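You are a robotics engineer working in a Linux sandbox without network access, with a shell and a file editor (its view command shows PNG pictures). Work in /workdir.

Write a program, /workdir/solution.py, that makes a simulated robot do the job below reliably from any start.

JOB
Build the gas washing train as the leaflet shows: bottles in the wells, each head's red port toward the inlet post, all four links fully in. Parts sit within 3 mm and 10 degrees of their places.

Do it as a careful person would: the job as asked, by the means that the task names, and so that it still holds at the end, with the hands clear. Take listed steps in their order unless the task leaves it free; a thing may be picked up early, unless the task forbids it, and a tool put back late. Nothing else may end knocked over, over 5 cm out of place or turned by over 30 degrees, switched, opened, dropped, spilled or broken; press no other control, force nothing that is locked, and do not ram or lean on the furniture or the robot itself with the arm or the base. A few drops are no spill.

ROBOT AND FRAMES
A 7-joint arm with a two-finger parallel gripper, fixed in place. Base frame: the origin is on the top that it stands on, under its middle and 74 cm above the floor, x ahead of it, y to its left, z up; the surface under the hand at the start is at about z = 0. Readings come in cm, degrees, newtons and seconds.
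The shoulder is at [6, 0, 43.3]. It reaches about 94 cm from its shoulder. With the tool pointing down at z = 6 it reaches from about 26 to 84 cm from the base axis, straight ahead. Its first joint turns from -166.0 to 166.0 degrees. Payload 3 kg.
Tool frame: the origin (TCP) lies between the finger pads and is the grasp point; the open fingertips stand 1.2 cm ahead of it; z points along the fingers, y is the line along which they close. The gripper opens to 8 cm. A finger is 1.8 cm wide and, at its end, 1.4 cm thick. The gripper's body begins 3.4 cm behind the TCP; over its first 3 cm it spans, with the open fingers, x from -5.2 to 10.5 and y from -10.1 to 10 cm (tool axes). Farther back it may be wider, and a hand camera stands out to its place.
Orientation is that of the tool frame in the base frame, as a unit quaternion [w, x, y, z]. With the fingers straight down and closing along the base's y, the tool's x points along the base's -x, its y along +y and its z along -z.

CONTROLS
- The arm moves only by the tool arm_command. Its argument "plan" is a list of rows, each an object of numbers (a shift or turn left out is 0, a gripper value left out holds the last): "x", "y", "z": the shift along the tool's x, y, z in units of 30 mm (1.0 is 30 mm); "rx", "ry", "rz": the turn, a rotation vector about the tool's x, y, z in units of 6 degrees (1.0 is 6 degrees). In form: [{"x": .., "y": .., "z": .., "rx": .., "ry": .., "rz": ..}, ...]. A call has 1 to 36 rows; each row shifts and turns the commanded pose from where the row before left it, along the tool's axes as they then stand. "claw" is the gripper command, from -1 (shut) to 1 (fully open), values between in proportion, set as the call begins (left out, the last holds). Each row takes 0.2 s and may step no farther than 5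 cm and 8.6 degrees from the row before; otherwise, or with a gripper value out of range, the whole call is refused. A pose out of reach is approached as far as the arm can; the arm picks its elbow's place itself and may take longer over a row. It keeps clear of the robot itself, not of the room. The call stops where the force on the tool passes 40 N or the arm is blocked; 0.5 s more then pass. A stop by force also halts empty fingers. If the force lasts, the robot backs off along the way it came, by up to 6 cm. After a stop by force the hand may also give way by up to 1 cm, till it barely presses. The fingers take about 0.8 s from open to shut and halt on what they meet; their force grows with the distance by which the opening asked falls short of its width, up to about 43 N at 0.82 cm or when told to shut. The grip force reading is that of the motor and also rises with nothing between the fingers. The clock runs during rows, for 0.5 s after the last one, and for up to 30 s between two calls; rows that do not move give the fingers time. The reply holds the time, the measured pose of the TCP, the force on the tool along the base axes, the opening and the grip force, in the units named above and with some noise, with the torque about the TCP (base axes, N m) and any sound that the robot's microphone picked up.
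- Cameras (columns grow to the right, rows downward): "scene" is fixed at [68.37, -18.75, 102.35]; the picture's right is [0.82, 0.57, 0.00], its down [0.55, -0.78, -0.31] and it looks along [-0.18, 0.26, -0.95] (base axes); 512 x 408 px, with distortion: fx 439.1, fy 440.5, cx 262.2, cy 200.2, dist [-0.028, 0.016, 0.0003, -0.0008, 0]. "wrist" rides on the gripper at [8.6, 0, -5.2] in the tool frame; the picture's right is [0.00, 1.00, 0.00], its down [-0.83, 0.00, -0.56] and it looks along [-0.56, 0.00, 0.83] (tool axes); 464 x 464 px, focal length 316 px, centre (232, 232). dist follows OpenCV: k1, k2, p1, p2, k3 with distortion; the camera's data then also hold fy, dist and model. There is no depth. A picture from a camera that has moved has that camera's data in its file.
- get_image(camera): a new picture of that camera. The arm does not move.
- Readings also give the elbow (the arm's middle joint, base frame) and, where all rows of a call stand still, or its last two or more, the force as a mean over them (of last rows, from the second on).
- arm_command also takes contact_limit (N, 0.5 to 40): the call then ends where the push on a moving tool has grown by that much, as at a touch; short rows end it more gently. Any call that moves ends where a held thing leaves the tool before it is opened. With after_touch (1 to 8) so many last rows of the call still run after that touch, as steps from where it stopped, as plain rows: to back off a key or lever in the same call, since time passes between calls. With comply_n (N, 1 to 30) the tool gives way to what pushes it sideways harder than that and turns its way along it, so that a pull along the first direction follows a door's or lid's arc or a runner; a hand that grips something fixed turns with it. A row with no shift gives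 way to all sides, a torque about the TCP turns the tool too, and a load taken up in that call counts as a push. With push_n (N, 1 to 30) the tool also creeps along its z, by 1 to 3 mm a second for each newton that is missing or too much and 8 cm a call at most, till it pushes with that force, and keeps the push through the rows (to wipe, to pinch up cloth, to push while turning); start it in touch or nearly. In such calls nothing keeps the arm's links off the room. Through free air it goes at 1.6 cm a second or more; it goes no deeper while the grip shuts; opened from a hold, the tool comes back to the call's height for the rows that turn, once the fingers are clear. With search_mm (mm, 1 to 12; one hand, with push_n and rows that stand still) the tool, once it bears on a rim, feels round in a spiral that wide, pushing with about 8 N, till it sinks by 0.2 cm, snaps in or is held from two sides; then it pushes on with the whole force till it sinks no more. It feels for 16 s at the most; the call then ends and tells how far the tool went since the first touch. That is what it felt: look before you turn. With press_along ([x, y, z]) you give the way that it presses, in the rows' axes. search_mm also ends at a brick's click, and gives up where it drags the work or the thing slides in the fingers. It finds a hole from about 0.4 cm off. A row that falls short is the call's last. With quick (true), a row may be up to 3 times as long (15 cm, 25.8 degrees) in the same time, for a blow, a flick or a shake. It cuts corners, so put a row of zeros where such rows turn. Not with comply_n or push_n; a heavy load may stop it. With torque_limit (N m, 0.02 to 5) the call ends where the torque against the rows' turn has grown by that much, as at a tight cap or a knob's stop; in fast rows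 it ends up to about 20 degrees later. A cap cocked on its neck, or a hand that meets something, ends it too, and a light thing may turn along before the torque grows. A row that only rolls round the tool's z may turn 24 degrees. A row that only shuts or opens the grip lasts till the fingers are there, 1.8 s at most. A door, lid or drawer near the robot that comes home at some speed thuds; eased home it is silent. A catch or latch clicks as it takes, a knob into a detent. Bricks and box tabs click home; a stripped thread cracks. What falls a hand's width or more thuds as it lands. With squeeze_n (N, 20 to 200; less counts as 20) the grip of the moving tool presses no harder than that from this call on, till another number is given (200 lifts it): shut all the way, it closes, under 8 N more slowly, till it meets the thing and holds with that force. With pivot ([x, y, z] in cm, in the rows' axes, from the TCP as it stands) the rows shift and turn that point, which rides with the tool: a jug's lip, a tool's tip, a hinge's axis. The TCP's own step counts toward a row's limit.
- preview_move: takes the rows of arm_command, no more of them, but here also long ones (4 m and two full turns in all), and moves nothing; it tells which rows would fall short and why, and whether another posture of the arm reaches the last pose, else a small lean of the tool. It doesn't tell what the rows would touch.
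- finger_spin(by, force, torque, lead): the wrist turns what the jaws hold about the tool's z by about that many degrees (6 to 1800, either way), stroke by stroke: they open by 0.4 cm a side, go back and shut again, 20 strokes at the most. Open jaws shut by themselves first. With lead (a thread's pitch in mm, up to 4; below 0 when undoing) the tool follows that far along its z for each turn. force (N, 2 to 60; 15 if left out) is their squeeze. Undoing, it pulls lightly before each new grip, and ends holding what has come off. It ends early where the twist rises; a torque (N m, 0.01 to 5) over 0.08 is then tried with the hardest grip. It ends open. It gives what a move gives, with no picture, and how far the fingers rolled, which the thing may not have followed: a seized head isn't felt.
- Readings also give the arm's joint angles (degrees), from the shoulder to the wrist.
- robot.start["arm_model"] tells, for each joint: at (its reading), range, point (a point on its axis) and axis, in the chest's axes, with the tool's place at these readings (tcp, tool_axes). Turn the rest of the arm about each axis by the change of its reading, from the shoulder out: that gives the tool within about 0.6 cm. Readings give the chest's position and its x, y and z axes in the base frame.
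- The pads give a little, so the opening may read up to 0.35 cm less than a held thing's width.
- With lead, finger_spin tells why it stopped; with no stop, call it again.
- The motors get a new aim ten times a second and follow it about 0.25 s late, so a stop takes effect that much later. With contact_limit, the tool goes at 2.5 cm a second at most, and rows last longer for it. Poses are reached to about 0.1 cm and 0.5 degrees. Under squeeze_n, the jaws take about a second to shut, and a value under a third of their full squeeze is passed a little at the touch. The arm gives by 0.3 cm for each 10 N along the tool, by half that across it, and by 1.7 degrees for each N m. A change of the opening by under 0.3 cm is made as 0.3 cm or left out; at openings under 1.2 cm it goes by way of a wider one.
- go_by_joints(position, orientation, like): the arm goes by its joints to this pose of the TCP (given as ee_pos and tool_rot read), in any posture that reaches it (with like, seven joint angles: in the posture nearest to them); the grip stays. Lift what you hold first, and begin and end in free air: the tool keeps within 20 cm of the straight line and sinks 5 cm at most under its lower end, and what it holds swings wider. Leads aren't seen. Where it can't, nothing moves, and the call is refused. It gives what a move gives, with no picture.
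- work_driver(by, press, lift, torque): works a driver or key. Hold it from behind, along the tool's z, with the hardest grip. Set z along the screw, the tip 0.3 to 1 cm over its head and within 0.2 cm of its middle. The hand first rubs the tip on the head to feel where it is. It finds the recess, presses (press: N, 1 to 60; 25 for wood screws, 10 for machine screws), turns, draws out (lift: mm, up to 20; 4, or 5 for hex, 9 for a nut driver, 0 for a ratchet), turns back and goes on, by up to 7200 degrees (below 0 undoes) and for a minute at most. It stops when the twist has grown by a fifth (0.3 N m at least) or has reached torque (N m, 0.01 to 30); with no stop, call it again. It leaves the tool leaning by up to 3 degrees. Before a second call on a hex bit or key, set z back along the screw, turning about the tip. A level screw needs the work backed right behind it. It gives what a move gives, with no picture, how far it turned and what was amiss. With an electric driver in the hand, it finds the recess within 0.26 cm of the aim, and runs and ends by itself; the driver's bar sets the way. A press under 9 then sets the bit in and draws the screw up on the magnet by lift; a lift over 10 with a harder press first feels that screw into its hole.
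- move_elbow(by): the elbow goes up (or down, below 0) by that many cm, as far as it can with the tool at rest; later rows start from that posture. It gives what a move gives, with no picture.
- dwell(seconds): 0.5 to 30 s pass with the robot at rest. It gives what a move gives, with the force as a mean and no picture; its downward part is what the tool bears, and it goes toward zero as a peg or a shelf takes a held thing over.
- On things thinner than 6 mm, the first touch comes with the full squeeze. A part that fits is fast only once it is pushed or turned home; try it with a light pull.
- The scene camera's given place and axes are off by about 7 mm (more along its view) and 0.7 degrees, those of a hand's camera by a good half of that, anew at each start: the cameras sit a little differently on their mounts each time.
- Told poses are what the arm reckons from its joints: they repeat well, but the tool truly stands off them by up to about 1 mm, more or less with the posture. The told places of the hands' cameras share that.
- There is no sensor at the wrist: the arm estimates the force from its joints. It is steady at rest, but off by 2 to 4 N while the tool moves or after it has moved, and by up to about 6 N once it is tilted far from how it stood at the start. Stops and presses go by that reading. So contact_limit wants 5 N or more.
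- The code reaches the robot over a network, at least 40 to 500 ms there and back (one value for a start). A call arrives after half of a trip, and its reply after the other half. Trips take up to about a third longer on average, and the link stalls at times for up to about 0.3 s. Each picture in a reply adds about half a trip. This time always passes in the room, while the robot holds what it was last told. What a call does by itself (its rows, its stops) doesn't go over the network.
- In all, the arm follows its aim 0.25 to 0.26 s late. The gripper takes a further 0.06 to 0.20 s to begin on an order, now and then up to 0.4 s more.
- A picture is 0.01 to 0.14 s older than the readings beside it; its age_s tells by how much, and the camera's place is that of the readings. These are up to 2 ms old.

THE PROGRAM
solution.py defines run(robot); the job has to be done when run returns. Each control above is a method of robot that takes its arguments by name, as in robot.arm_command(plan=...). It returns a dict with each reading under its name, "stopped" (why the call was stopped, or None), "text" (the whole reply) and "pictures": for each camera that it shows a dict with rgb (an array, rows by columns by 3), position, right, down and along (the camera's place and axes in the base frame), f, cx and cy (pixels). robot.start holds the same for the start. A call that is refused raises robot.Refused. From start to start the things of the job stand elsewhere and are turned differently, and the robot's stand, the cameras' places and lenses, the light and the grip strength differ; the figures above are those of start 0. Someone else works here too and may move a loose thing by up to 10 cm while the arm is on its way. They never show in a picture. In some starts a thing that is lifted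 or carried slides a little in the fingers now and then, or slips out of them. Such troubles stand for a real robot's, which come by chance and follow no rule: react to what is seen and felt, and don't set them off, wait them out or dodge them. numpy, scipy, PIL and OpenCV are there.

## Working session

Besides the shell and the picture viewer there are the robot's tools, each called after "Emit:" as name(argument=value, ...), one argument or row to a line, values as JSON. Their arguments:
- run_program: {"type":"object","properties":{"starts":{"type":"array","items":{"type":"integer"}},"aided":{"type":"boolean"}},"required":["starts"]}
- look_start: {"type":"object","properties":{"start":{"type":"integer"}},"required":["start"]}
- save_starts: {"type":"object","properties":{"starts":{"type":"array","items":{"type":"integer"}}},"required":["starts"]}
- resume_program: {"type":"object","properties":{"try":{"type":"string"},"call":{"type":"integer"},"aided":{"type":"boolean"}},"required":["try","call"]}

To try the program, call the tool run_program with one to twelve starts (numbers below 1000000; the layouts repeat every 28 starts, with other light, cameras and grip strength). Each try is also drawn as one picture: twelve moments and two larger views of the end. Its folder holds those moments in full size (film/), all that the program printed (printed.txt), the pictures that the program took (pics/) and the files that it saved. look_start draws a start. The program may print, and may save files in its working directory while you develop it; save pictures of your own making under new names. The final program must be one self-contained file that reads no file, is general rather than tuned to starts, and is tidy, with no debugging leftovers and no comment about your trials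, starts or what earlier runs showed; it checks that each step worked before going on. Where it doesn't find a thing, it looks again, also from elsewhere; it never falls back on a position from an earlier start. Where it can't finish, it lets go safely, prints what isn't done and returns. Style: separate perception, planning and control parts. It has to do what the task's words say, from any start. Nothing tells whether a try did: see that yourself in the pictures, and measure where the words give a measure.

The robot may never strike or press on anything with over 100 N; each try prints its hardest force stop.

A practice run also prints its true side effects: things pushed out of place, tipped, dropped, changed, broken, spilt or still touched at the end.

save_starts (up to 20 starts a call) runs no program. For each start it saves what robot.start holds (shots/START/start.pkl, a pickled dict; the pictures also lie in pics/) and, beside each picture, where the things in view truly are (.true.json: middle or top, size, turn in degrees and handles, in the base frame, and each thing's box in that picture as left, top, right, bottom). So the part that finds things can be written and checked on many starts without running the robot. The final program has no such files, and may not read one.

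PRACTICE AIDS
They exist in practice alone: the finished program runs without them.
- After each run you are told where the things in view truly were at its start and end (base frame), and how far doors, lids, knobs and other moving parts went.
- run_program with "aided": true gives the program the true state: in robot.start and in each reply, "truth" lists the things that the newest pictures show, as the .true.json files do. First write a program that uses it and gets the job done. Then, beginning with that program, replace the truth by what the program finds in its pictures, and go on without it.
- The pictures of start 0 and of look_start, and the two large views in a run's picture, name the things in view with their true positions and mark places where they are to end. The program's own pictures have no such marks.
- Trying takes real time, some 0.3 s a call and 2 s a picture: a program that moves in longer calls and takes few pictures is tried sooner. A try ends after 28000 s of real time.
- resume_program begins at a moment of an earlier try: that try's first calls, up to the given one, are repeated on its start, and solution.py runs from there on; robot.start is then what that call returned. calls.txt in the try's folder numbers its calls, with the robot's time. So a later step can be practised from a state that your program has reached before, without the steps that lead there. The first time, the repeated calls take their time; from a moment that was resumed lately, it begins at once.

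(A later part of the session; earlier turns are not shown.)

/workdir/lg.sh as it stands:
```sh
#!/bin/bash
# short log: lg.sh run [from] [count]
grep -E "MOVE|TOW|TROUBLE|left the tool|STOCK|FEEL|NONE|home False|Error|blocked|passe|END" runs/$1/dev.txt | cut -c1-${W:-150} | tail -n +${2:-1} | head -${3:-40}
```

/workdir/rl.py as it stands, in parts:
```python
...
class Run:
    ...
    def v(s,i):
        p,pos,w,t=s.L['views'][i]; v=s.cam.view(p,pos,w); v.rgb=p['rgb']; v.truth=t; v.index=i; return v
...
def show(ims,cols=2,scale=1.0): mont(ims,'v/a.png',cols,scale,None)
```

Emit:
run_program(
  starts=[29,41,48,49,50,51,52,53,54,55,57,69],
  aided=true,
)

```text
start 29: the program ran to its end; ended at 1173 s after 680 calls; force stops 0; side effects: none; picture: runs/021_start29/film.png
truly, at the start (base frame, cm): gas washing bottle middle [50.0, -1.9, 5.3], turned 98.0 degrees; bottle head middle [78.0, 1.4, 6.9], turned 25.0 degrees; tube link middle [32.6, 20.9, 3.3], turned 13.0 degrees; gas washing bottle middle [18.1, 20.0, 1.6], turned -89.0 degrees; bottle head middle [78.0, 7.6, 6.9], turned -40.0 degrees; tube link middle [54.6, 5.1, 3.3], turned -148.0 degrees; gas washing bottle middle [53.7, 29.3, 2.3], turned -3.0 degrees; bottle head middle [78.0, 13.8, 6.9], turned 15.0 degrees; tube link middle [46.1, 5.9, 3.3], turned 126.0 degrees; gas washing bottle middle [27.8, 5.2, 5.3], turned 0.0 degrees; bottle head middle [78.0, 20.0, 6.9], turned -20.0 degrees; tube link middle [87.3, 14.5, 0.9], turned -11.0 degrees; bottle block middle [54.0, 13.7, 6.9], turned 0.0 degrees; gas train kit board middle [54.5, 10.7, 4.7], turned 0.0 degrees
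truly, at the end (base frame, cm): gas washing bottle middle [54.6, 13.7, 6.5], turned 165.0 degrees; bottle head middle [48.9, 13.7, 8.3], turned 0.0 degrees; tube link middle [63.0, 13.6, 13.9], turned 1.0 degrees; gas washing bottle middle [65.7, 13.7, 6.5], turned 31.0 degrees; bottle head middle [60.2, 13.7, 8.3], turned -1.0 degrees; tube link middle [57.3, 13.7, 13.9], turned -180.0 degrees; gas washing bottle middle [48.9, 13.7, 6.5], turned 51.0 degrees; bottle head middle [65.7, 13.7, 8.3], turned 2.0 degrees; tube link middle [51.8, 13.7, 13.9], turned 0.0 degrees; gas washing bottle middle [60.2, 13.7, 6.5], turned -112.0 degrees; bottle head middle [54.6, 13.7, 8.3], turned 1.0 degrees; tube link middle [46.1, 13.7, 13.9], turned -179.0 degrees; bottle block middle [54.0, 13.7, 6.9], turned 0.0 degrees; gas train kit board middle [54.5, 10.7, 4.7], turned 0.0 degrees; gas train leaflet middle [53.8, 42.9, 13.3], turned -3.0 degrees
something was touched on the way; looking again
something was touched on the way; trying again
something was touched on the way; trying again
something was touched on the way; trying again
something was touched on the way; trying again
something was touched on the way; trying again
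the hand met something on its way to the bottle; looking again
the hand met something on its way to the bottle; looking again
the bottle is not in the fingers; looking again
no way was found to go on; looking again
the link is not in the fingers; looking again
The gas washing train is built.

start 41: the program ran to its end; ended at 674 s after 419 calls; force stops 0; side effects: none; picture: runs/021_start41/film.png
truly, at the start (base frame, cm): gas washing bottle middle [32.8, 16.6, 5.3], turned -163.0 degrees; bottle head middle [78.0, -3.6, 6.9], turned 25.0 degrees; tube link middle [72.0, -0.4, 3.3], turned -139.0 degrees; gas washing bottle middle [26.7, 15.8, 5.3], turned -63.0 degrees; bottle head middle [78.0, 2.6, 6.9], turned -40.0 degrees; tube link middle [63.0, 0.5, 3.3], turned 141.0 degrees; gas washing bottle middle [48.3, 16.9, 5.3], turned 72.0 degrees; bottle head middle [78.0, 8.8, 6.9], turned 15.0 degrees; tube link middle [55.0, 1.0, 3.3], turned -82.0 degrees; gas washing bottle middle [27.8, 0.2, 5.3], turned 0.0 degrees; bottle head middle [78.0, 15.0, 6.9], turned -20.0 degrees; tube link middle [84.4, 14.5, 1.7], turned -45.0 degrees; bottle block middle [54.0, 8.7, 6.9], turned 0.0 degrees; gas train kit board middle [54.5, 5.7, 4.7], turned 0.0 degrees
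truly, at the end (base frame, cm): gas washing bottle middle [60.1, 8.7, 6.5], turned 173.0 degrees; bottle head middle [48.9, 8.7, 8.3], turned 0.0 degrees; tube link middle [51.7, 8.7, 13.9], turned 179.0 degrees; gas washing bottle middle [54.5, 8.6, 6.5], turned 150.0 degrees; bottle head middle [60.2, 8.7, 8.3], turned 0.0 degrees; tube link middle [57.3, 8.7, 13.9], turned -179.0 degrees; gas washing bottle middle [65.7, 8.7, 6.5], turned 56.0 degrees; bottle head middle [65.8, 8.7, 8.3], turned 0.0 degrees; tube link middle [63.1, 8.7, 13.9], turned 0.0 degrees; gas washing bottle middle [49.0, 8.7, 6.5], turned -100.0 degrees; bottle head middle [54.6, 8.6, 8.3], turned 0.0 degrees; tube link middle [46.2, 8.7, 13.9], turned 1.0 degrees; bottle block middle [54.0, 8.7, 6.9], turned 0.0 degrees; gas train kit board middle [54.5, 5.7, 4.7], turned 0.0 degrees; gas train leaflet middle [63.4, 35.7, 13.3], turned -12.0 degrees
the hand met something on its way to the link; looking again
no way was found to go on; looking again
The gas washing train is built.

start 48: the program ran to its end; ended at 809 s after 430 calls; force stops 0; side effects: none; picture: runs/021_start48/film.png
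truly, at the start (base frame, cm): gas washing bottle middle [59.3, 21.0, 5.3], turned 144.0 degrees; bottle head middle [83.0, 1.4, 6.9], turned 25.0 degrees; tube link middle [73.0, -2.6, 1.7], turned 48.0 degrees; gas washing bottle middle [38.8, 18.2, 5.3], turned -126.0 degrees; bottle head middle [83.0, 7.6, 6.9], turned -40.0 degrees; tube link middle [56.0, 7.4, 3.3], turned -154.0 degrees; gas washing bottle middle [46.8, 20.2, 5.3], turned -4.0 degrees; bottle head middle [83.0, 13.8, 6.9], turned 15.0 degrees; tube link middle [63.2, 1.2, 3.3], turned 0.0 degrees; gas washing bottle middle [32.8, 5.2, 5.3], turned 0.0 degrees; bottle head middle [83.0, 20.0, 6.9], turned -20.0 degrees; tube link middle [43.5, -4.8, 1.1], turned 173.0 degrees; gas train leaflet middle [55.4, 43.2, 13.3], turned -7.0 degrees
truly, at the end (base frame, cm): gas washing bottle middle [65.2, 13.7, 6.5], turned 173.0 degrees; bottle head middle [53.9, 13.7, 8.3], turned 0.0 degrees; tube link middle [51.2, 13.7, 13.9], turned 1.0 degrees; gas washing bottle middle [53.9, 13.7, 6.5], turned -99.0 degrees; bottle head middle [65.2, 13.7, 8.3], turned 0.0 degrees; tube link middle [68.0, 13.7, 13.9], turned -179.0 degrees; gas washing bottle middle [59.5, 13.7, 6.5], turned 2.0 degrees; bottle head middle [70.8, 13.7, 8.3], turned -1.0 degrees; tube link middle [62.4, 13.7, 13.9], turned 2.0 degrees; gas washing bottle middle [70.8, 13.7, 6.5], turned -99.0 degrees; bottle head middle [59.6, 13.7, 8.3], turned -1.0 degrees; tube link middle [56.8, 13.7, 13.9], turned -1.0 degrees; bottle block middle [59.0, 13.7, 6.9], turned 0.0 degrees; gas train kit board middle [59.5, 10.7, 4.7], turned 0.0 degrees; gas train leaflet middle [55.4, 43.2, 13.3], turned -7.0 degrees
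The gas washing train is built.

start 49: the program ran to its end; ended at 789 s after 358 calls; force stops 0; side effects: none; picture: runs/021_start49/film.png
truly, at the start (base frame, cm): gas washing bottle middle [59.6, 21.0, 5.3], turned -175.0 degrees; bottle head middle [83.0, 1.4, 6.9], turned 25.0 degrees; tube link middle [72.7, -2.7, 3.3], turned -166.0 degrees; gas washing bottle middle [45.1, 21.9, 5.3], turned 69.0 degrees; bottle head middle [83.0, 7.6, 6.9], turned -40.0 degrees; tube link middle [57.3, 5.8, 3.3], turned 44.0 degrees; gas washing bottle middle [36.6, 20.5, 5.3], turned 7.0 degrees; bottle head middle [83.0, 13.8, 6.9], turned 15.0 degrees; tube link middle [63.2, 1.2, 3.3], turned 0.0 degrees; gas washing bottle middle [32.8, 5.2, 5.3], turned 0.0 degrees; bottle head middle [83.0, 20.0, 6.9], turned -20.0 degrees; tube link middle [45.4, 6.1, 3.3], turned 170.0 degrees; gas train kit board middle [59.5, 10.7, 4.7], turned 0.0 degrees; bottle block middle [59.0, 13.7, 6.9], turned 0.0 degrees
truly, at the end (base frame, cm): gas washing bottle middle [65.1, 13.7, 6.5], turned -180.0 degrees; bottle head middle [53.9, 13.7, 8.3], turned -2.0 degrees; tube link middle [62.3, 13.8, 13.9], turned -180.0 degrees; gas washing bottle middle [70.8, 13.7, 6.5], turned 14.0 degrees; bottle head middle [65.2, 13.8, 8.3], turned 0.0 degrees; tube link middle [51.1, 13.7, 13.9], turned -179.0 degrees; gas washing bottle middle [59.5, 13.7, 6.5], turned -37.0 degrees; bottle head middle [70.7, 13.7, 8.3], turned 0.0 degrees; tube link middle [68.0, 13.7, 13.9], turned -1.0 degrees; gas washing bottle middle [53.9, 13.7, 6.5], turned -120.0 degrees; bottle head middle [59.6, 13.7, 8.3], turned 1.0 degrees; tube link middle [56.7,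 13.7, 13.9], turned -179.0 degrees; bottle block middle [59.0, 13.7, 6.9], turned 0.0 degrees; gas train kit board middle [59.5, 10.7, 4.7], turned 0.0 degrees; gas train leaflet middle [53.8, 40.3, 13.3], turned 4.0 degrees
the bottle is not in the fingers; looking again
the link is not in the fingers; looking again
The gas washing train is built.

start 50: the program ran to its end; ended at 593 s after 367 calls; force stops 0; side effects: none; picture: runs/021_start50/film.png
truly, at the start (base frame, cm): gas washing bottle middle [22.8, 38.4, 5.3], turned -12.0 degrees; bottle head middle [64.8, 52.6, 6.9], turned 70.0 degrees; tube link middle [43.7, 22.7, 0.9], turned 158.0 degrees; gas washing bottle middle [27.0, 43.8, 5.3], turned 69.0 degrees; bottle head middle [60.4, 57.0, 6.9], turned 5.0 degrees; tube link middle [49.7, 45.2, 3.3], turned 83.0 degrees; gas washing bottle middle [30.1, 28.4, 5.3], turned 155.0 degrees; bottle head middle [56.0, 61.4, 6.9], turned 60.0 degrees; tube link middle [46.0, 38.9, 3.3], turned 121.0 degrees; gas washing bottle middle [26.6, 19.8, 5.3], turned 45.0 degrees; bottle head middle [51.6, 65.8, 6.9], turned 25.0 degrees; tube link middle [37.9, 21.3, 3.3], turned -168.0 degrees; bottle block middle [39.1, 44.3, 6.9], turned 45.0 degrees; gas train kit board middle [41.6, 42.6, 4.7], turned 45.0 degrees
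truly, at the end (base frame, cm): gas washing bottle middle [39.5, 44.7, 6.5], turned -22.0 degrees; bottle head middle [35.5, 40.8, 8.3], turned 46.0 degrees; tube link middle [33.6, 38.8, 13.9], turned 46.0 degrees; gas washing bottle middle [43.4, 48.7, 6.5], turned 101.0 degrees; bottle head middle [43.4, 48.7, 8.3], turned 46.0 degrees; tube link middle [45.5, 50.7, 13.9], turned 44.0 degrees; gas washing bottle middle [35.5, 40.7, 6.5], turned -169.0 degrees; bottle head middle [47.4, 52.7, 8.3], turned 46.0 degrees; tube link middle [41.5, 46.8, 13.9], turned 46.0 degrees; gas washing bottle middle [47.4, 52.7, 6.5], turned -30.0 degrees; bottle head middle [39.5, 44.7, 8.3], turned 45.0 degrees; tube link middle [37.4, 42.7, 13.9], turned -137.0 degrees; bottle block middle [39.1, 44.3, 6.9], turned 45.0 degrees; gas train kit board middle [41.6, 42.6, 4.7], turned 45.0 degrees; gas train leaflet middle [28.8, 66.6, 13.3], turned 44.0 degrees
The gas washing train is built.

start 51: the program ran to its end; ended at 921 s after 503 calls; force stops 0; side effects: none; picture: runs/021_start51/film.png
truly, at the start (base frame, cm): gas washing bottle middle [32.2, -5.8, 5.3], turned -26.0 degrees; bottle head middle [83.0, -3.6, 6.9], turned 25.0 degrees; tube link middle [67.4, 16.1, 3.3], turned 39.0 degrees; gas washing bottle middle [23.1, 17.5, 1.6], turned 88.0 degrees; bottle head middle [83.0, 2.6, 6.9], turned -40.0 degrees; tube link middle [55.3, 1.9, 3.3], turned 48.0 degrees; gas washing bottle middle [49.5, 19.9, 5.3], turned 61.0 degrees; bottle head middle [83.0, 8.8, 6.9], turned 15.0 degrees; tube link middle [63.2, -3.8, 3.3], turned 0.0 degrees; gas washing bottle middle [32.8, 0.2, 5.3], turned 0.0 degrees; bottle head middle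 [83.0, 15.0, 6.9], turned -20.0 degrees; tube link middle [79.3, 21.4, 1.3], turned -146.0 degrees; bottle block middle [59.0, 8.7, 6.9], turned 0.0 degrees; gas train kit board middle [59.5, 5.7, 4.7], turned 0.0 degrees
truly, at the end (base frame, cm): gas washing bottle middle [53.9, 8.7, 6.5], turned -118.0 degrees; bottle head middle [54.0, 8.7, 8.3], turned 0.0 degrees; tube link middle [68.0, 8.7, 13.9], turned 1.0 degrees; gas washing bottle middle [65.1, 8.7, 6.5], turned -146.0 degrees; bottle head middle [65.1, 8.7, 8.3], turned -1.0 degrees; tube link middle [56.7, 8.7, 13.9], turned -180.0 degrees; gas washing bottle middle [70.7, 8.7, 6.5], turned 34.0 degrees; bottle head middle [70.8, 8.7, 8.3], turned 0.0 degrees; tube link middle [62.4, 8.7, 13.9], turned 0.0 degrees; gas washing bottle middle [59.6, 8.7, 6.5], turned -70.0 degrees; bottle head middle [59.6, 8.7, 8.3], turned -1.0 degrees; tube link middle [51.1, 8.7, 13.9], turned 180.0 degrees; bottle block middle [59.0, 8.7, 6.9], turned 0.0 degrees; gas train kit board middle [59.5, 5.7, 4.7], turned 0.0 degrees; gas train leaflet middle [57.5, 37.5, 13.3], turned 10.0 degrees
a bottle is not where it should be; looking again
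the link is not in the fingers; looking again
The gas washing train is built.

start 52: the program ran to its end; ended at 700 s after 398 calls; force stops 0; side effects: none; picture: runs/021_start52/film.png
truly, at the start (base frame, cm): gas washing bottle middle [35.2, 5.3, 5.3], turned 108.0 degrees; bottle head middle [78.0, 1.4, 6.9], turned 25.0 degrees; tube link middle [59.7, 21.3, 3.3], turned -114.0 degrees; gas washing bottle middle [48.8, 29.6, 1.6], turned -173.0 degrees; bottle head middle [78.0, 7.6, 6.9], turned -40.0 degrees; tube link middle [50.9, 5.0, 3.3], turned 128.0 degrees; gas washing bottle middle [38.0, 21.5, 5.3], turned 159.0 degrees; bottle head middle [78.0, 13.8, 6.9], turned 15.0 degrees; tube link middle [58.2, 1.2, 3.3], turned 0.0 degrees; gas washing bottle middle [27.8, 5.2, 5.3], turned 0.0 degrees; bottle head middle [78.0, 20.0, 6.9], turned -20.0 degrees; tube link middle [67.2, 27.0, 0.9], turned -165.0 degrees; bottle block middle [54.0, 13.7, 6.9], turned 0.0 degrees; gas train kit board middle [54.5, 10.7, 4.7], turned 0.0 degrees
truly, at the end (base frame, cm): gas washing bottle middle [65.7, 13.7, 6.5], turned 93.0 degrees; bottle head middle [49.0, 13.6, 8.3], turned 0.0 degrees; tube link middle [62.9, 13.8, 13.9], turned 180.0 degrees; gas washing bottle middle [60.1, 13.7, 6.5], turned -103.0 degrees; bottle head middle [60.1, 13.7, 8.3], turned 1.0 degrees; tube link middle [57.3, 13.7, 13.9], turned 180.0 degrees; gas washing bottle middle [54.6, 13.7, 6.5], turned 126.0 degrees; bottle head middle [65.8, 13.8, 8.3], turned 1.0 degrees; tube link middle [51.8, 13.7, 13.9], turned 1.0 degrees; gas washing bottle middle [48.9, 13.7, 6.5], turned -117.0 degrees; bottle head middle [54.5, 13.7, 8.3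], turned 1.0 degrees; tube link middle [46.2, 13.7, 13.9], turned 0.0 degrees; bottle block middle [54.0, 13.7, 6.9], turned 0.0 degrees; gas train kit board middle [54.5, 10.7, 4.7], turned 0.0 degrees; gas train leaflet middle [50.6, 43.5, 13.3], turned -8.0 degrees
The gas washing train is built.

start 53: the program ran to its end; ended at 770 s after 473 calls; force stops 0; side effects: none; picture: runs/021_start53/film.png
truly, at the start (base frame, cm): gas washing bottle middle [17.1, 36.2, 5.3], turned -101.0 degrees; bottle head middle [64.8, 52.6, 6.9], turned 70.0 degrees; tube link middle [23.9, 40.3, 3.3], turned -169.0 degrees; gas washing bottle middle [35.8, 19.5, 5.3], turned -86.0 degrees; bottle head middle [60.4, 57.0, 6.9], turned 5.0 degrees; tube link middle [49.3, 46.6, 3.3], turned 37.0 degrees; gas washing bottle middle [33.0, 28.3, 5.3], turned 160.0 degrees; bottle head middle [56.0, 61.4, 6.9], turned 60.0 degrees; tube link middle [45.3, 40.2, 3.3], turned 2.0 degrees; gas washing bottle middle [26.6, 19.8, 5.3], turned 45.0 degrees; bottle head middle [51.6, 65.8, 6.9], turned 25.0 degrees; tube link middle [48.0, 60.6, 3.3], turned -47.0 degrees; bottle block middle [39.1, 44.3, 6.9], turned 45.0 degrees; gas train kit board middle [41.6, 42.6, 4.7], turned 45.0 degrees
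truly, at the end (base frame, cm): gas washing bottle middle [35.5, 40.7, 6.5], turned -76.0 degrees; bottle head middle [35.5, 40.7, 8.3], turned 45.0 degrees; tube link middle [37.5, 42.7, 13.9], turned -134.0 degrees; gas washing bottle middle [47.4, 52.7, 6.5], turned -90.0 degrees; bottle head middle [43.4, 48.7, 8.3], turned 43.0 degrees; tube link middle [41.5, 46.8, 13.9], turned 46.0 degrees; gas washing bottle middle [39.5, 44.7, 6.5], turned -150.0 degrees; bottle head middle [47.4, 52.6, 8.3], turned 45.0 degrees; tube link middle [45.5, 50.7, 13.9], turned 45.0 degrees; gas washing bottle middle [43.4, 48.7, 6.5], turned 28.0 degrees; bottle head middle [39.5, 44.8, 8.3], turned 44.0 degrees; tube link middle [33.5, 38.7, 13.9], turned -136.0 degrees; bottle block middle [39.1, 44.3, 6.9], turned 45.0 degrees; gas train kit board middle [41.6, 42.6, 4.7], turned 45.0 degrees; gas train leaflet middle [13.6, 59.7, 13.3], turned 44.0 degrees
the bottle is not in the fingers; looking again
the bottle is not in the fingers; looking again
The gas washing train is built.

start 54: the program ran to its end; ended at 784 s after 400 calls; force stops 0; side effects: none; picture: runs/021_start54/film.png
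truly, at the start (base frame, cm): gas washing bottle middle [41.2, 10.4, 5.3], turned -103.0 degrees; bottle head middle [83.0, 1.4, 6.9], turned 25.0 degrees; tube link middle [70.6, 23.6, 3.3], turned -38.0 degrees; gas washing bottle middle [39.0, -0.3, 5.3], turned -27.0 degrees; bottle head middle [83.0, 7.6, 6.9], turned -40.0 degrees; tube link middle [61.4, 4.9, 3.3], turned 11.0 degrees; gas washing bottle middle [39.0, 22.8, 5.3], turned -123.0 degrees; bottle head middle [83.0, 13.8, 6.9], turned 15.0 degrees; tube link middle [63.2, 1.2, 3.3], turned 0.0 degrees; gas washing bottle middle [32.8, 5.2, 5.3], turned 0.0 degrees; bottle head middle [83.0, 20.0, 6.9], turned -20.0 degrees; tube link middle [58.3, 23.3, 1.7], turned -64.0 degrees; gas train leaflet middle [53.7, 42.6, 13.3], turned 7.0 degrees
truly, at the end (base frame, cm): gas washing bottle middle [59.5, 13.6, 6.5], turned -124.0 degrees; bottle head middle [53.9, 13.7, 8.3], turned 0.0 degrees; tube link middle [62.4, 13.6, 13.9], turned 1.0 degrees; gas washing bottle middle [70.8, 13.7, 6.5], turned -65.0 degrees; bottle head middle [65.2, 13.7, 8.3], turned 0.0 degrees; tube link middle [67.9, 13.7, 13.9], turned -179.0 degrees; gas washing bottle middle [53.9, 13.7, 6.5], turned 159.0 degrees; bottle head middle [70.8, 13.7, 8.3], turned -3.0 degrees; tube link middle [56.8, 13.7, 13.9], turned 0.0 degrees; gas washing bottle middle [65.2, 13.7, 6.5], turned -112.0 degrees; bottle head middle [59.6, 13.6, 8.3], turned -1.0 degrees; tube link middle [51.1, 13.7, 13.9], turned -180.0 degrees; bottle block middle [59.0, 13.7, 6.9], turned 0.0 degrees; gas train kit board middle [59.5, 10.7, 4.7], turned 0.0 degrees; gas train leaflet middle [53.7, 42.6, 13.3], turned 7.0 degrees
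The gas washing train is built.

start 55: the program ran to its end; ended at 808 s after 383 calls; force stops 0; side effects: none; picture: runs/021_start55/film.png
truly, at the start (base frame, cm): gas washing bottle middle [60.5, -39.7, 5.3], turned -22.0 degrees; bottle head middle [52.6, -64.8, 6.9], turned -20.0 degrees; tube link middle [28.3, -34.7, 3.3], turned -83.0 degrees; gas washing bottle middle [11.9, -29.3, 5.3], turned -41.0 degrees; bottle head middle [57.0, -60.4, 6.9], turned -85.0 degrees; tube link middle [38.1, -45.5, 3.3], turned -74.0 degrees; gas washing bottle middle [18.8, -37.2, 5.3], turned 68.0 degrees; bottle head middle [61.4, -56.0, 6.9], turned -30.0 degrees; tube link middle [45.0, -50.3, 3.3], turned -95.0 degrees; gas washing bottle middle [19.8, -26.6, 5.3], turned -45.0 degrees; bottle head middle [65.8, -51.6, 6.9], turned -65.0 degrees; tube link middle [44.8, -29.1, 3.3], turned -68.0 degrees; gas train leaflet middle [61.4, -17.3, 13.3], turned -37.0 degrees; bottle block middle [44.3, -39.1, 6.9], turned -45.0 degrees; gas train kit board middle [42.6, -41.6, 4.7], turned -45.0 degrees
truly, at the end (base frame, cm): gas washing bottle middle [48.7, -43.5, 6.5], turned -26.0 degrees; bottle head middle [40.7, -35.5, 8.3], turned -44.0 degrees; tube link middle [42.7, -37.5, 13.9], turned -46.0 degrees; gas washing bottle middle [52.7, -47.4, 6.5], turned -3.0 degrees; bottle head middle [48.7, -43.5, 8.3], turned -46.0 degrees; tube link middle [50.7, -45.5, 13.9], turned -43.0 degrees; gas washing bottle middle [40.8, -35.5, 6.5], turned 52.0 degrees; bottle head middle [52.7, -47.3, 8.3], turned -45.0 degrees; tube link middle [46.7, -41.5, 13.9], turned -45.0 degrees; gas washing bottle middle [44.7, -39.5,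 6.5], turned -58.0 degrees; bottle head middle [44.7, -39.5, 8.3], turned -45.0 degrees; tube link middle [38.8, -33.6, 13.9], turned -44.0 degrees; bottle block middle [44.3, -39.1, 6.9], turned -45.0 degrees; gas train kit board middle [42.6, -41.6, 4.7], turned -45.0 degrees; gas train leaflet middle [61.4, -17.3, 13.3], turned -37.0 degrees
the bottle is not in the fingers; looking again
The gas washing train is built.

start 57: the program ran to its end; ended at 940 s after 585 calls; force stops 0; side effects: none; picture: runs/021_start57/film.png
truly, at the start (base frame, cm): gas washing bottle middle [50.0, -1.9, 5.3], turned 98.0 degrees; bottle head middle [78.0, 1.4, 6.9], turned 25.0 degrees; tube link middle [32.6, 20.9, 3.3], turned 13.0 degrees; gas washing bottle middle [18.1, 20.0, 1.6], turned -89.0 degrees; bottle head middle [78.0, 7.6, 6.9], turned -40.0 degrees; tube link middle [54.6, 5.1, 3.3], turned -148.0 degrees; gas washing bottle middle [53.7, 29.3, 2.3], turned -3.0 degrees; bottle head middle [78.0, 13.8, 6.9], turned 15.0 degrees; tube link middle [46.1, 5.9, 3.3], turned 126.0 degrees; gas washing bottle middle [27.8, 5.2, 5.3], turned 0.0 degrees; bottle head middle [78.0, 20.0, 6.9], turned -20.0 degrees; tube link middle [87.3, 14.5, 0.9], turned -11.0 degrees; bottle block middle [54.0, 13.7, 6.9], turned 0.0 degrees; gas train kit board middle [54.5, 10.7, 4.7], turned 0.0 degrees
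truly, at the end (base frame, cm): gas washing bottle middle [48.9, 13.7, 6.5], turned 38.0 degrees; bottle head middle [48.9, 13.7, 8.3], turned 1.0 degrees; tube link middle [62.9, 13.7, 13.9], turned -1.0 degrees; gas washing bottle middle [60.2, 13.7, 6.5], turned -78.0 degrees; bottle head middle [60.1, 13.7, 8.3], turned 2.0 degrees; tube link middle [57.3, 13.6, 13.9], turned -179.0 degrees; gas washing bottle middle [65.7, 13.6, 6.5], turned 130.0 degrees; bottle head middle [65.7, 13.6, 8.3], turned 0.0 degrees; tube link middle [51.7, 13.7, 13.9], turned 177.0 degrees; gas washing bottle middle [54.6, 13.6, 6.5], turned -80.0 degrees; bottle head middle [54.5, 13.6, 8.3], turned 0.0 degrees; tube link middle [46.1, 13.7, 13.9], turned 179.0 degrees; bottle block middle [54.0, 13.7, 6.9], turned 0.0 degrees; gas train kit board middle [54.5, 10.7, 4.7], turned 0.0 degrees; gas train leaflet middle [53.8, 42.9, 13.3], turned -3.0 degrees
a bottle is no longer where it was; looking again
something was touched on the way; looking again
something was touched on the way; trying again
The gas washing train is built.

start 69: the program ran to its end; ended at 914 s after 426 calls; force stops 0; side effects: none; picture: runs/021_start69/film.png
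truly, at the start (base frame, cm): gas washing bottle middle [32.8, 16.6, 5.3], turned -163.0 degrees; bottle head middle [78.0, -3.6, 6.9], turned 25.0 degrees; tube link middle [72.0, -0.4, 3.3], turned -139.0 degrees; gas washing bottle middle [26.7, 15.8, 5.3], turned -63.0 degrees; bottle head middle [78.0, 2.6, 6.9], turned -40.0 degrees; tube link middle [63.0, 0.5, 3.3], turned 141.0 degrees; gas washing bottle middle [48.3, 16.9, 5.3], turned 72.0 degrees; bottle head middle [78.0, 8.8, 6.9], turned 15.0 degrees; tube link middle [55.0, 1.0, 3.3], turned -82.0 degrees; gas washing bottle middle [27.8, 0.2, 5.3], turned 0.0 degrees; bottle head middle [78.0, 15.0, 6.9], turned -20.0 degrees; tube link middle [84.4, 14.5, 1.7], turned -45.0 degrees; bottle block middle [54.0, 8.7, 6.9], turned 0.0 degrees; gas train kit board middle [54.5, 5.7, 4.7], turned 0.0 degrees
truly, at the end (base frame, cm): gas washing bottle middle [60.2, 8.7, 6.5], turned 166.0 degrees; bottle head middle [48.9, 8.7, 8.3], turned 1.0 degrees; tube link middle [51.7, 8.7, 13.9], turned 180.0 degrees; gas washing bottle middle [54.5, 8.7, 6.5], turned 129.0 degrees; bottle head middle [60.2, 8.7, 8.3], turned 1.0 degrees; tube link middle [57.3, 8.7, 13.9], turned 179.0 degrees; gas washing bottle middle [65.7, 8.7, 6.5], turned 32.0 degrees; bottle head middle [65.8, 8.7, 8.3], turned 0.0 degrees; tube link middle [63.0, 8.7, 13.9], turned 0.0 degrees; gas washing bottle middle [48.9, 8.7, 6.5], turned -111.0 degrees; bottle head middle [54.5, 8.7, 8.3], turned 1.0 degrees; tube link middle [83.6, 14.8, 1.7], turned -55.0 degrees; gas train kit board middle [54.5, 5.7, 4.7], turned 0.0 degrees; bottle block middle [54.0, 8.7, 6.9], turned 0.0 degrees; gas train leaflet middle [63.4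, 35.7, 13.3], turned -12.0 degrees
no way was found to go on; looking again
the link is not in the fingers; looking again
no way was found to go on; looking again
no way was found to go on; looking again
no way was found to go on; looking again
no way was found to go on; looking again
no way was found to go on; looking again
no way was found to go on; looking again
no way was found to go on; looking again
no way was found to go on; looking again
Not done: link 1
```

```bash
cd /workdir; W=170 ./lg.sh 021_start29 1 22; grep -n "stop:" runs/021_start29/dev.txt | head -12 | cut -c1-220
```

```text
  94.6 #56 STOCK 22 views; missing []
  94.6 #56 MOVE 0 link (-8.41 -7.82 1.00 t0.0 y125.9) PARK (12.00 9.00 1.00 t0.0 y30.0)  w1.3 lean 0/0 cost 2.2 1.7 cpu 13
 145.3 #78 MOVE 1 link (0.11 -8.60 1.00 t0.0 y33.3) PARK (6.00 -7.50 1.00 t0.0 y90.0)  w1.3 lean 0/0 cost 0.7 2.7 cpu 13
 190.5 #97 MOVE 2 bottle (-0.88 11.51 1.38 t79.2 y89.9) PARK (-15.89 -7.34 2.73 t79.1 y-122.7) PINCH w3.2 lean 13/13 cost 1.7 10.3 cpu 9
 245.7 #122 STOCK 39 views; missing []
 245.7 #122 MOVE 3 bottle (-15.38 -8.22 2.56 t90.2 y61.8) SEAT (-5.60 0.00 2.20 t0.0 y-30.0)  w3.2 lean 52/38 cost 1.8 0.9 cpu 2
 287.0 #147 MOVE 4 bottle (-26.72 -8.48 1.00 t0.0 y5.6) SEAT (5.60 0.00 2.20 t0.0 y30.0)  w3.2 lean 0/0 cost 2.3 0.5 cpu 7
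 334.3 #172 MOVE 5 bottle (-32.24 6.51 1.61 t91.1 y1.3) PARK (-26.65 -3.78 2.60 t90.0 y30.0) PINCH w3.2 lean 35/36 cost 1.9 2.6 cpu 8
 372.2 #191 TROUBLE something was touched on the way
 387.1 #201 TROUBLE something was touched on the way
 401.3 #211 TROUBLE something was touched on the way
 413.9 #220 TROUBLE something was touched on the way
 421.8 #226 TROUBLE something was touched on the way
 426.1 #230 TROUBLE something was touched on the way
 447.0 #245 STOCK 67 views; missing []
 447.0 #245 MOVE 6 bottle (-48.17 7.11 2.10 t95.0 y177.8) PARK (-28.22 -8.85 2.60 t90.0 y60.0) PINCH w3.2 lean 42/37 cost 4.4 1.3 cpu 7
 469.4 #254 TROUBLE the hand met something on its way to the bottle
 498.7 #274 STOCK 75 views; missing []
 498.7 #274 MOVE 7 bottle (-48.22 6.60 3.05 t101.2 y-179.7) PARK (-28.22 -8.85 2.60 t90.0 y60.0) PINCH w3.2 lean 48/36 cost 4.3 1.3 cpu 6
 526.4 #284 TROUBLE the hand met something on its way to the bottle
 594.5 #329 STOCK 95 views; missing []
 594.5 #329 MOVE 8 bottle (-33.69 5.07 1.19 t88.4 y165.7) PARK (-23.65 -3.78 2.60 t90.0 y30.0) PINCH w3.2 lean 42/41 cost 2.5 2.3 cpu 7
28: 187.5 #94   stop: stopped in row 10: the force on the tool changed by as much as was ask F [1.3, -0.5, 0.0] w 1.24 at [60.54, 6.06, 4.6]
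50: 262.3 #131   stop: stopped in row 6: the force on the tool changed by as much as was aske F [-0.6, -1.1, 0.5] w 4.31 at [35.88, -0.62, 2.72]
55: 283.6 #144   stop: stopped in row 9: the force on the tool changed by as much as was aske F [-1.6, 1.5, 2.1] w 3.1 at [49.24, 13.53, 9.2]
66: 330.9 #169   stop: stopped in row 9: the force on the tool changed by as much as was aske F [0.8, -1.5, 0.4] w 3.13 at [59.99, 13.58, 9.39]
73: 372.2 #191   stop: stopped in row 3: the force on the tool changed by as much as was aske F [1.1, -0.8, -1.4] w 3.07 at [28.84, 8.14, 6.74]
75: 387.1 #201   stop: stopped in row 3: the force on the tool changed by as much as was aske F [1.1, -0.4, -1.3] w 3.07 at [32.42, -0.92, 6.67]
77: 401.3 #211   stop: stopped in row 3: the force on the tool changed by as much as was aske F [0.6, 0.1, -1.7] w 3.07 at [31.21, 0.63, 6.63]
79: 413.9 #220   stop: stopped in row 3: the force on the tool changed by as much as was aske F [0.2, 1.2, -0.7] w 3.07 at [31.2, 4.11, 6.58]
81: 421.8 #226   stop: stopped in row 4: the force on the tool changed by as much as was aske F [2.1, -0.4, -1.2] w 3.07 at [20.28, 20.02, 13.31]
83: 426.1 #230   stop: stopped in row 4: the force on the tool changed by as much as was aske F [2.3, 1.1, -0.6] w 3.07 at [20.26, 19.99, 13.31]
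85: 427.2 #231   stop: stopped in row 2: the force on the tool changed by as much as was aske F [2.3, 1.5, -1.5] w 3.07 at [20.32, 20.03, 13.25]
104: 468.4 #253   stop: stopped in row 2: the force on the tool changed by as much as was aske F [2.0, 0.1, 0.7] w 5.55 at [16.45, 22.11, 4.66]
```

```bash
cd /workdir; sed -n 68,125p runs/021_start29/dev.txt | cut -c1-200; cat rl.py; ls runs/021_start29/film | head -20; sed -n 185,192p runs/021_start29/calls.txt | cut -c1-300
```

```text
 334.3 #172   confirm v48 bottle  [0.86 0.  ] d [0.03 0.   0.  ] (5.57 0.01 2.20 t0.0 y19.4) ERR[ 0.01  0.02 -0.01] tt0
 334.3 #172 MOVE 5 bottle (-32.24 6.51 1.61 t91.1 y1.3) PARK (-26.65 -3.78 2.60 t90.0 y30.0) PINCH w3.2 lean 35/36 cost 1.9 2.6 cpu 8
 347.3 #176   confirm v49 bottle  [0.88 0.6 ] d [-0.   -0.08  0.  ] (-32.25 6.46 1.61 t91.1 y1.5) ERR[-0.1  -0.02 -0.09] tt90
 352.0 #178   confirm v50 bottle  [0.88 0.59] d [ 0.03 -0.03  0.  ] (-32.22 6.49 1.62 t91.2 y-54.4) ERR[-0.08  0.01 -0.09] tt90
 362.8 #184   POSTURE [28, 3, 9, 166, -27, 43, 6] got [19, 4, 18, 166, -28, 44, 7]
 372.2 #191   stop: stopped in row 3: the force on the tool changed by as much as was aske F [1.1, -0.8, -1.4] w 3.07 at [28.84, 8.14, 6.74]
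 372.2 #191 TROUBLE something was touched on the way
 387.1 #201   stop: stopped in row 3: the force on the tool changed by as much as was aske F [1.1, -0.4, -1.3] w 3.07 at [32.42, -0.92, 6.67]
 387.1 #201 TROUBLE something was touched on the way
 401.3 #211   stop: stopped in row 3: the force on the tool changed by as much as was aske F [0.6, 0.1, -1.7] w 3.07 at [31.21, 0.63, 6.63]
 401.3 #211 TROUBLE something was touched on the way
 413.9 #220   stop: stopped in row 3: the force on the tool changed by as much as was aske F [0.2, 1.2, -0.7] w 3.07 at [31.2, 4.11, 6.58]
 413.9 #220 TROUBLE something was touched on the way
 421.8 #226   stop: stopped in row 4: the force on the tool changed by as much as was aske F [2.1, -0.4, -1.2] w 3.07 at [20.28, 20.02, 13.31]
 421.8 #226 TROUBLE something was touched on the way
 426.1 #230   stop: stopped in row 4: the force on the tool changed by as much as was aske F [2.3, 1.1, -0.6] w 3.07 at [20.26, 19.99, 13.31]
 426.1 #230 TROUBLE something was touched on the way
 427.2 #231   stop: stopped in row 2: the force on the tool changed by as much as was aske F [2.3, 1.5, -1.5] w 3.07 at [20.32, 20.03, 13.25]
 427.2 #231   forget bottle (-32.32 6.50 14.21 t91.4 y0.4)
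 428.9 #232   POSTURE [23, -4, 4, 142, 19, 76, 13] got [16, -4, 11, 142, 19, 76, 13]
 433.2 #236   POSTURE [-8, -4, -1, 144, -4, 82, -8] got [-2, -4, -7, 144, -4, 82, -8]
 435.0 #238   forget bottle (-48.06 6.16 3.40 t103.1 y-176.1)
 447.0 #245 STOCK 67 views; missing []
 447.0 #245     head (23.49 -12.29 11.40 t0.0 y22.9) level
 447.0 #245     head (23.45 -6.10 11.40 t0.0 y-42.5) level
 447.0 #245     head (23.48 0.11 11.40 t0.0 y12.9) level
 447.0 #245     head (23.45 6.34 11.40 t0.0 y-23.5) level
 447.0 #245     link (6.04 -7.52 1.00 t0.0 y90.0) level
 447.0 #245     link (11.98 8.95 1.00 t0.0 y30.3) level
 447.0 #245     link (-22.00 7.17 1.00 t0.0 y13.1) level
 447.0 #245     bottle (-4.49 -15.57 1.00 t0.0 y-5.4) level
 447.0 #245     link (32.36 -1.36 0.80 t88.7 y169.3) 
 447.0 #245     bottle (-48.17 7.11 2.10 t95.0 y177.8) 
 447.0 #245 MOVE 6 bottle (-48.17 7.11 2.10 t95.0 y177.8) PARK (-28.22 -8.85 2.60 t90.0 y60.0) PINCH w3.2 lean 42/37 cost 4.4 1.3 cpu 7
 461.2 #249   confirm v67 bottle HIDDEN [0. 0.] d [0. 0. 0.] (-48.17 7.11 2.10 t95.0 y177.8) ERR[-6.95  0.28  0.11] tt90
 466.0 #251   confirm v68 bottle HIDDEN [0. 0.] d [0. 0. 0.] (-48.17 7.11 2.10 t95.0 y177.8) ERR[-6.95  0.28  0.11] tt90
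 468.4 #253   stop: stopped in row 2: the force on the tool changed by as much as was aske F [2.0, 0.1, 0.7] w 5.55 at [16.45, 22.11, 4.66]
 469.4 #254   stop: stopped in row 2: the force on the tool changed by as much as was aske F [-0.1, 0.3, 0.6] w 5.55 at [16.45, 22.14, 4.64]
 469.4 #254   forget bottle (-48.17 7.11 2.10 t95.0 y177.8)
 469.4 #254 TROUBLE the hand met something on its way to the bottle
 475.4 #258   POSTURE [23, -4, 4, 142, 19, 76, 13] got [16, -4, 11, 142, 19, 76, 13]
 479.7 #262   POSTURE [-8, -4, -1, 144, -4, 82, -8] got [-2, -4, -7, 144, -4, 82, -8]
 481.5 #264   forget bottle (-48.26 5.64 2.55 t98.8 y-173.9)
 481.5 #264   POSTURE [19, 3, -3, 151, -76, 28, -91] got [10, 3, 6, 151, -76, 28, -90]
 493.8 #270   POSTURE [82, 7, 23, 163, -58, 49, -70] got [76, 7, 29, 163, -58, 50, -70]
 498.7 #274 STOCK 75 views; missing []
 498.7 #274     head (23.49 -12.29 11.40 t0.0 y22.9) level
 498.7 #274     head (23.45 -6.10 11.40 t0.0 y-42.5) level
 498.7 #274     head (23.48 0.11 11.40 t0.0 y12.9) level
 498.7 #274     head (23.45 6.34 11.40 t0.0 y-23.5) level
 498.7 #274     link (6.04 -7.52 1.00 t0.0 y90.0) level
 498.7 #274     link (11.98 8.95 1.00 t0.0 y30.3) level
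 498.7 #274     link (-22.00 7.17 1.00 t0.0 y13.1) level
 498.7 #274     bottle (-4.49 -15.57 1.00 t0.0 y-5.4) level
 498.7 #274     link (32.36 -1.36 0.80 t88.7 y169.3) 
 498.7 #274     bottle (-48.22 6.60 3.05 t101.2 y-179.7) 
 498.7 #274 MOVE 7 bottle (-48.22 6.60 3.05 t101.2 y-179.7) PARK (-28.22 -8.85 2.60 t90.0 y60.0) PINCH w3.2 lean 48/36 cost 4.3 1.3 cpu 6
 514.8 #279   confirm v75 bottle HIDDEN [0.   0.18] d [0. 0. 0.] (-48.22 6.60 3.05 t101.2 y-179.7) ERR[-6.97  0.05  0.6 ] tt90
from draw import *
import glob
class Run:
    def __init__(s,name):
        s.dir=sorted(glob.glob(f'/workdir/runs/{name}*'),key=len)[0] if not name.startswith('/') else name
        s.L=L=pickle.load(open(s.dir+'/log.pkl','rb')); s.cam=HandCamera.__new__(HandCamera); s.cam.mount=L['mount']; s.cam.error=L['error']
        s.K=Kinematics(L['start']); s.R=Router(s.K)
    def v(s,i):
        p,pos,w,t=s.L['views'][i]; v=s.cam.view(p,pos,w); v.rgb=p['rgb']; v.truth=t; v.index=i; return v
    def scene(s,i):
        k,l,P,j=pickle.loads(s.L['scenes'][i]); sc=Scene(); sc.kit,sc.leaflet=k,l; sc.parts=[Part(*p) for p in P]; return sc,j
def show(ims,cols=2,scale=1.0): mont(ims,'v/a.png',cols,scale,None)
00_0s.png
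01_34s.png
02_81s.png
03_132s.png
04_201s.png
05_284s.png
06_390s.png
07_541s.png
08_745s.png
09_871s.png
10_1021s.png
11_1173s.png
185 364.3 s go_by_joints
186 365.9 s go_by_joints
187 367.4 s go_by_joints
188 367.6 s get_image
189 370.6 s arm_command
190 370.8 s get_image
191 372.2 s arm_command
192 373.8 s arm_command
```

```bash
cd /workdir; python3 - <<'EOF'
from rl import *
R=Run('021_start29')
show([R.v(i).rgb for i in (49,50,51,52,54,56)],3,1.0)
EOF
```

```text
(no output)
```

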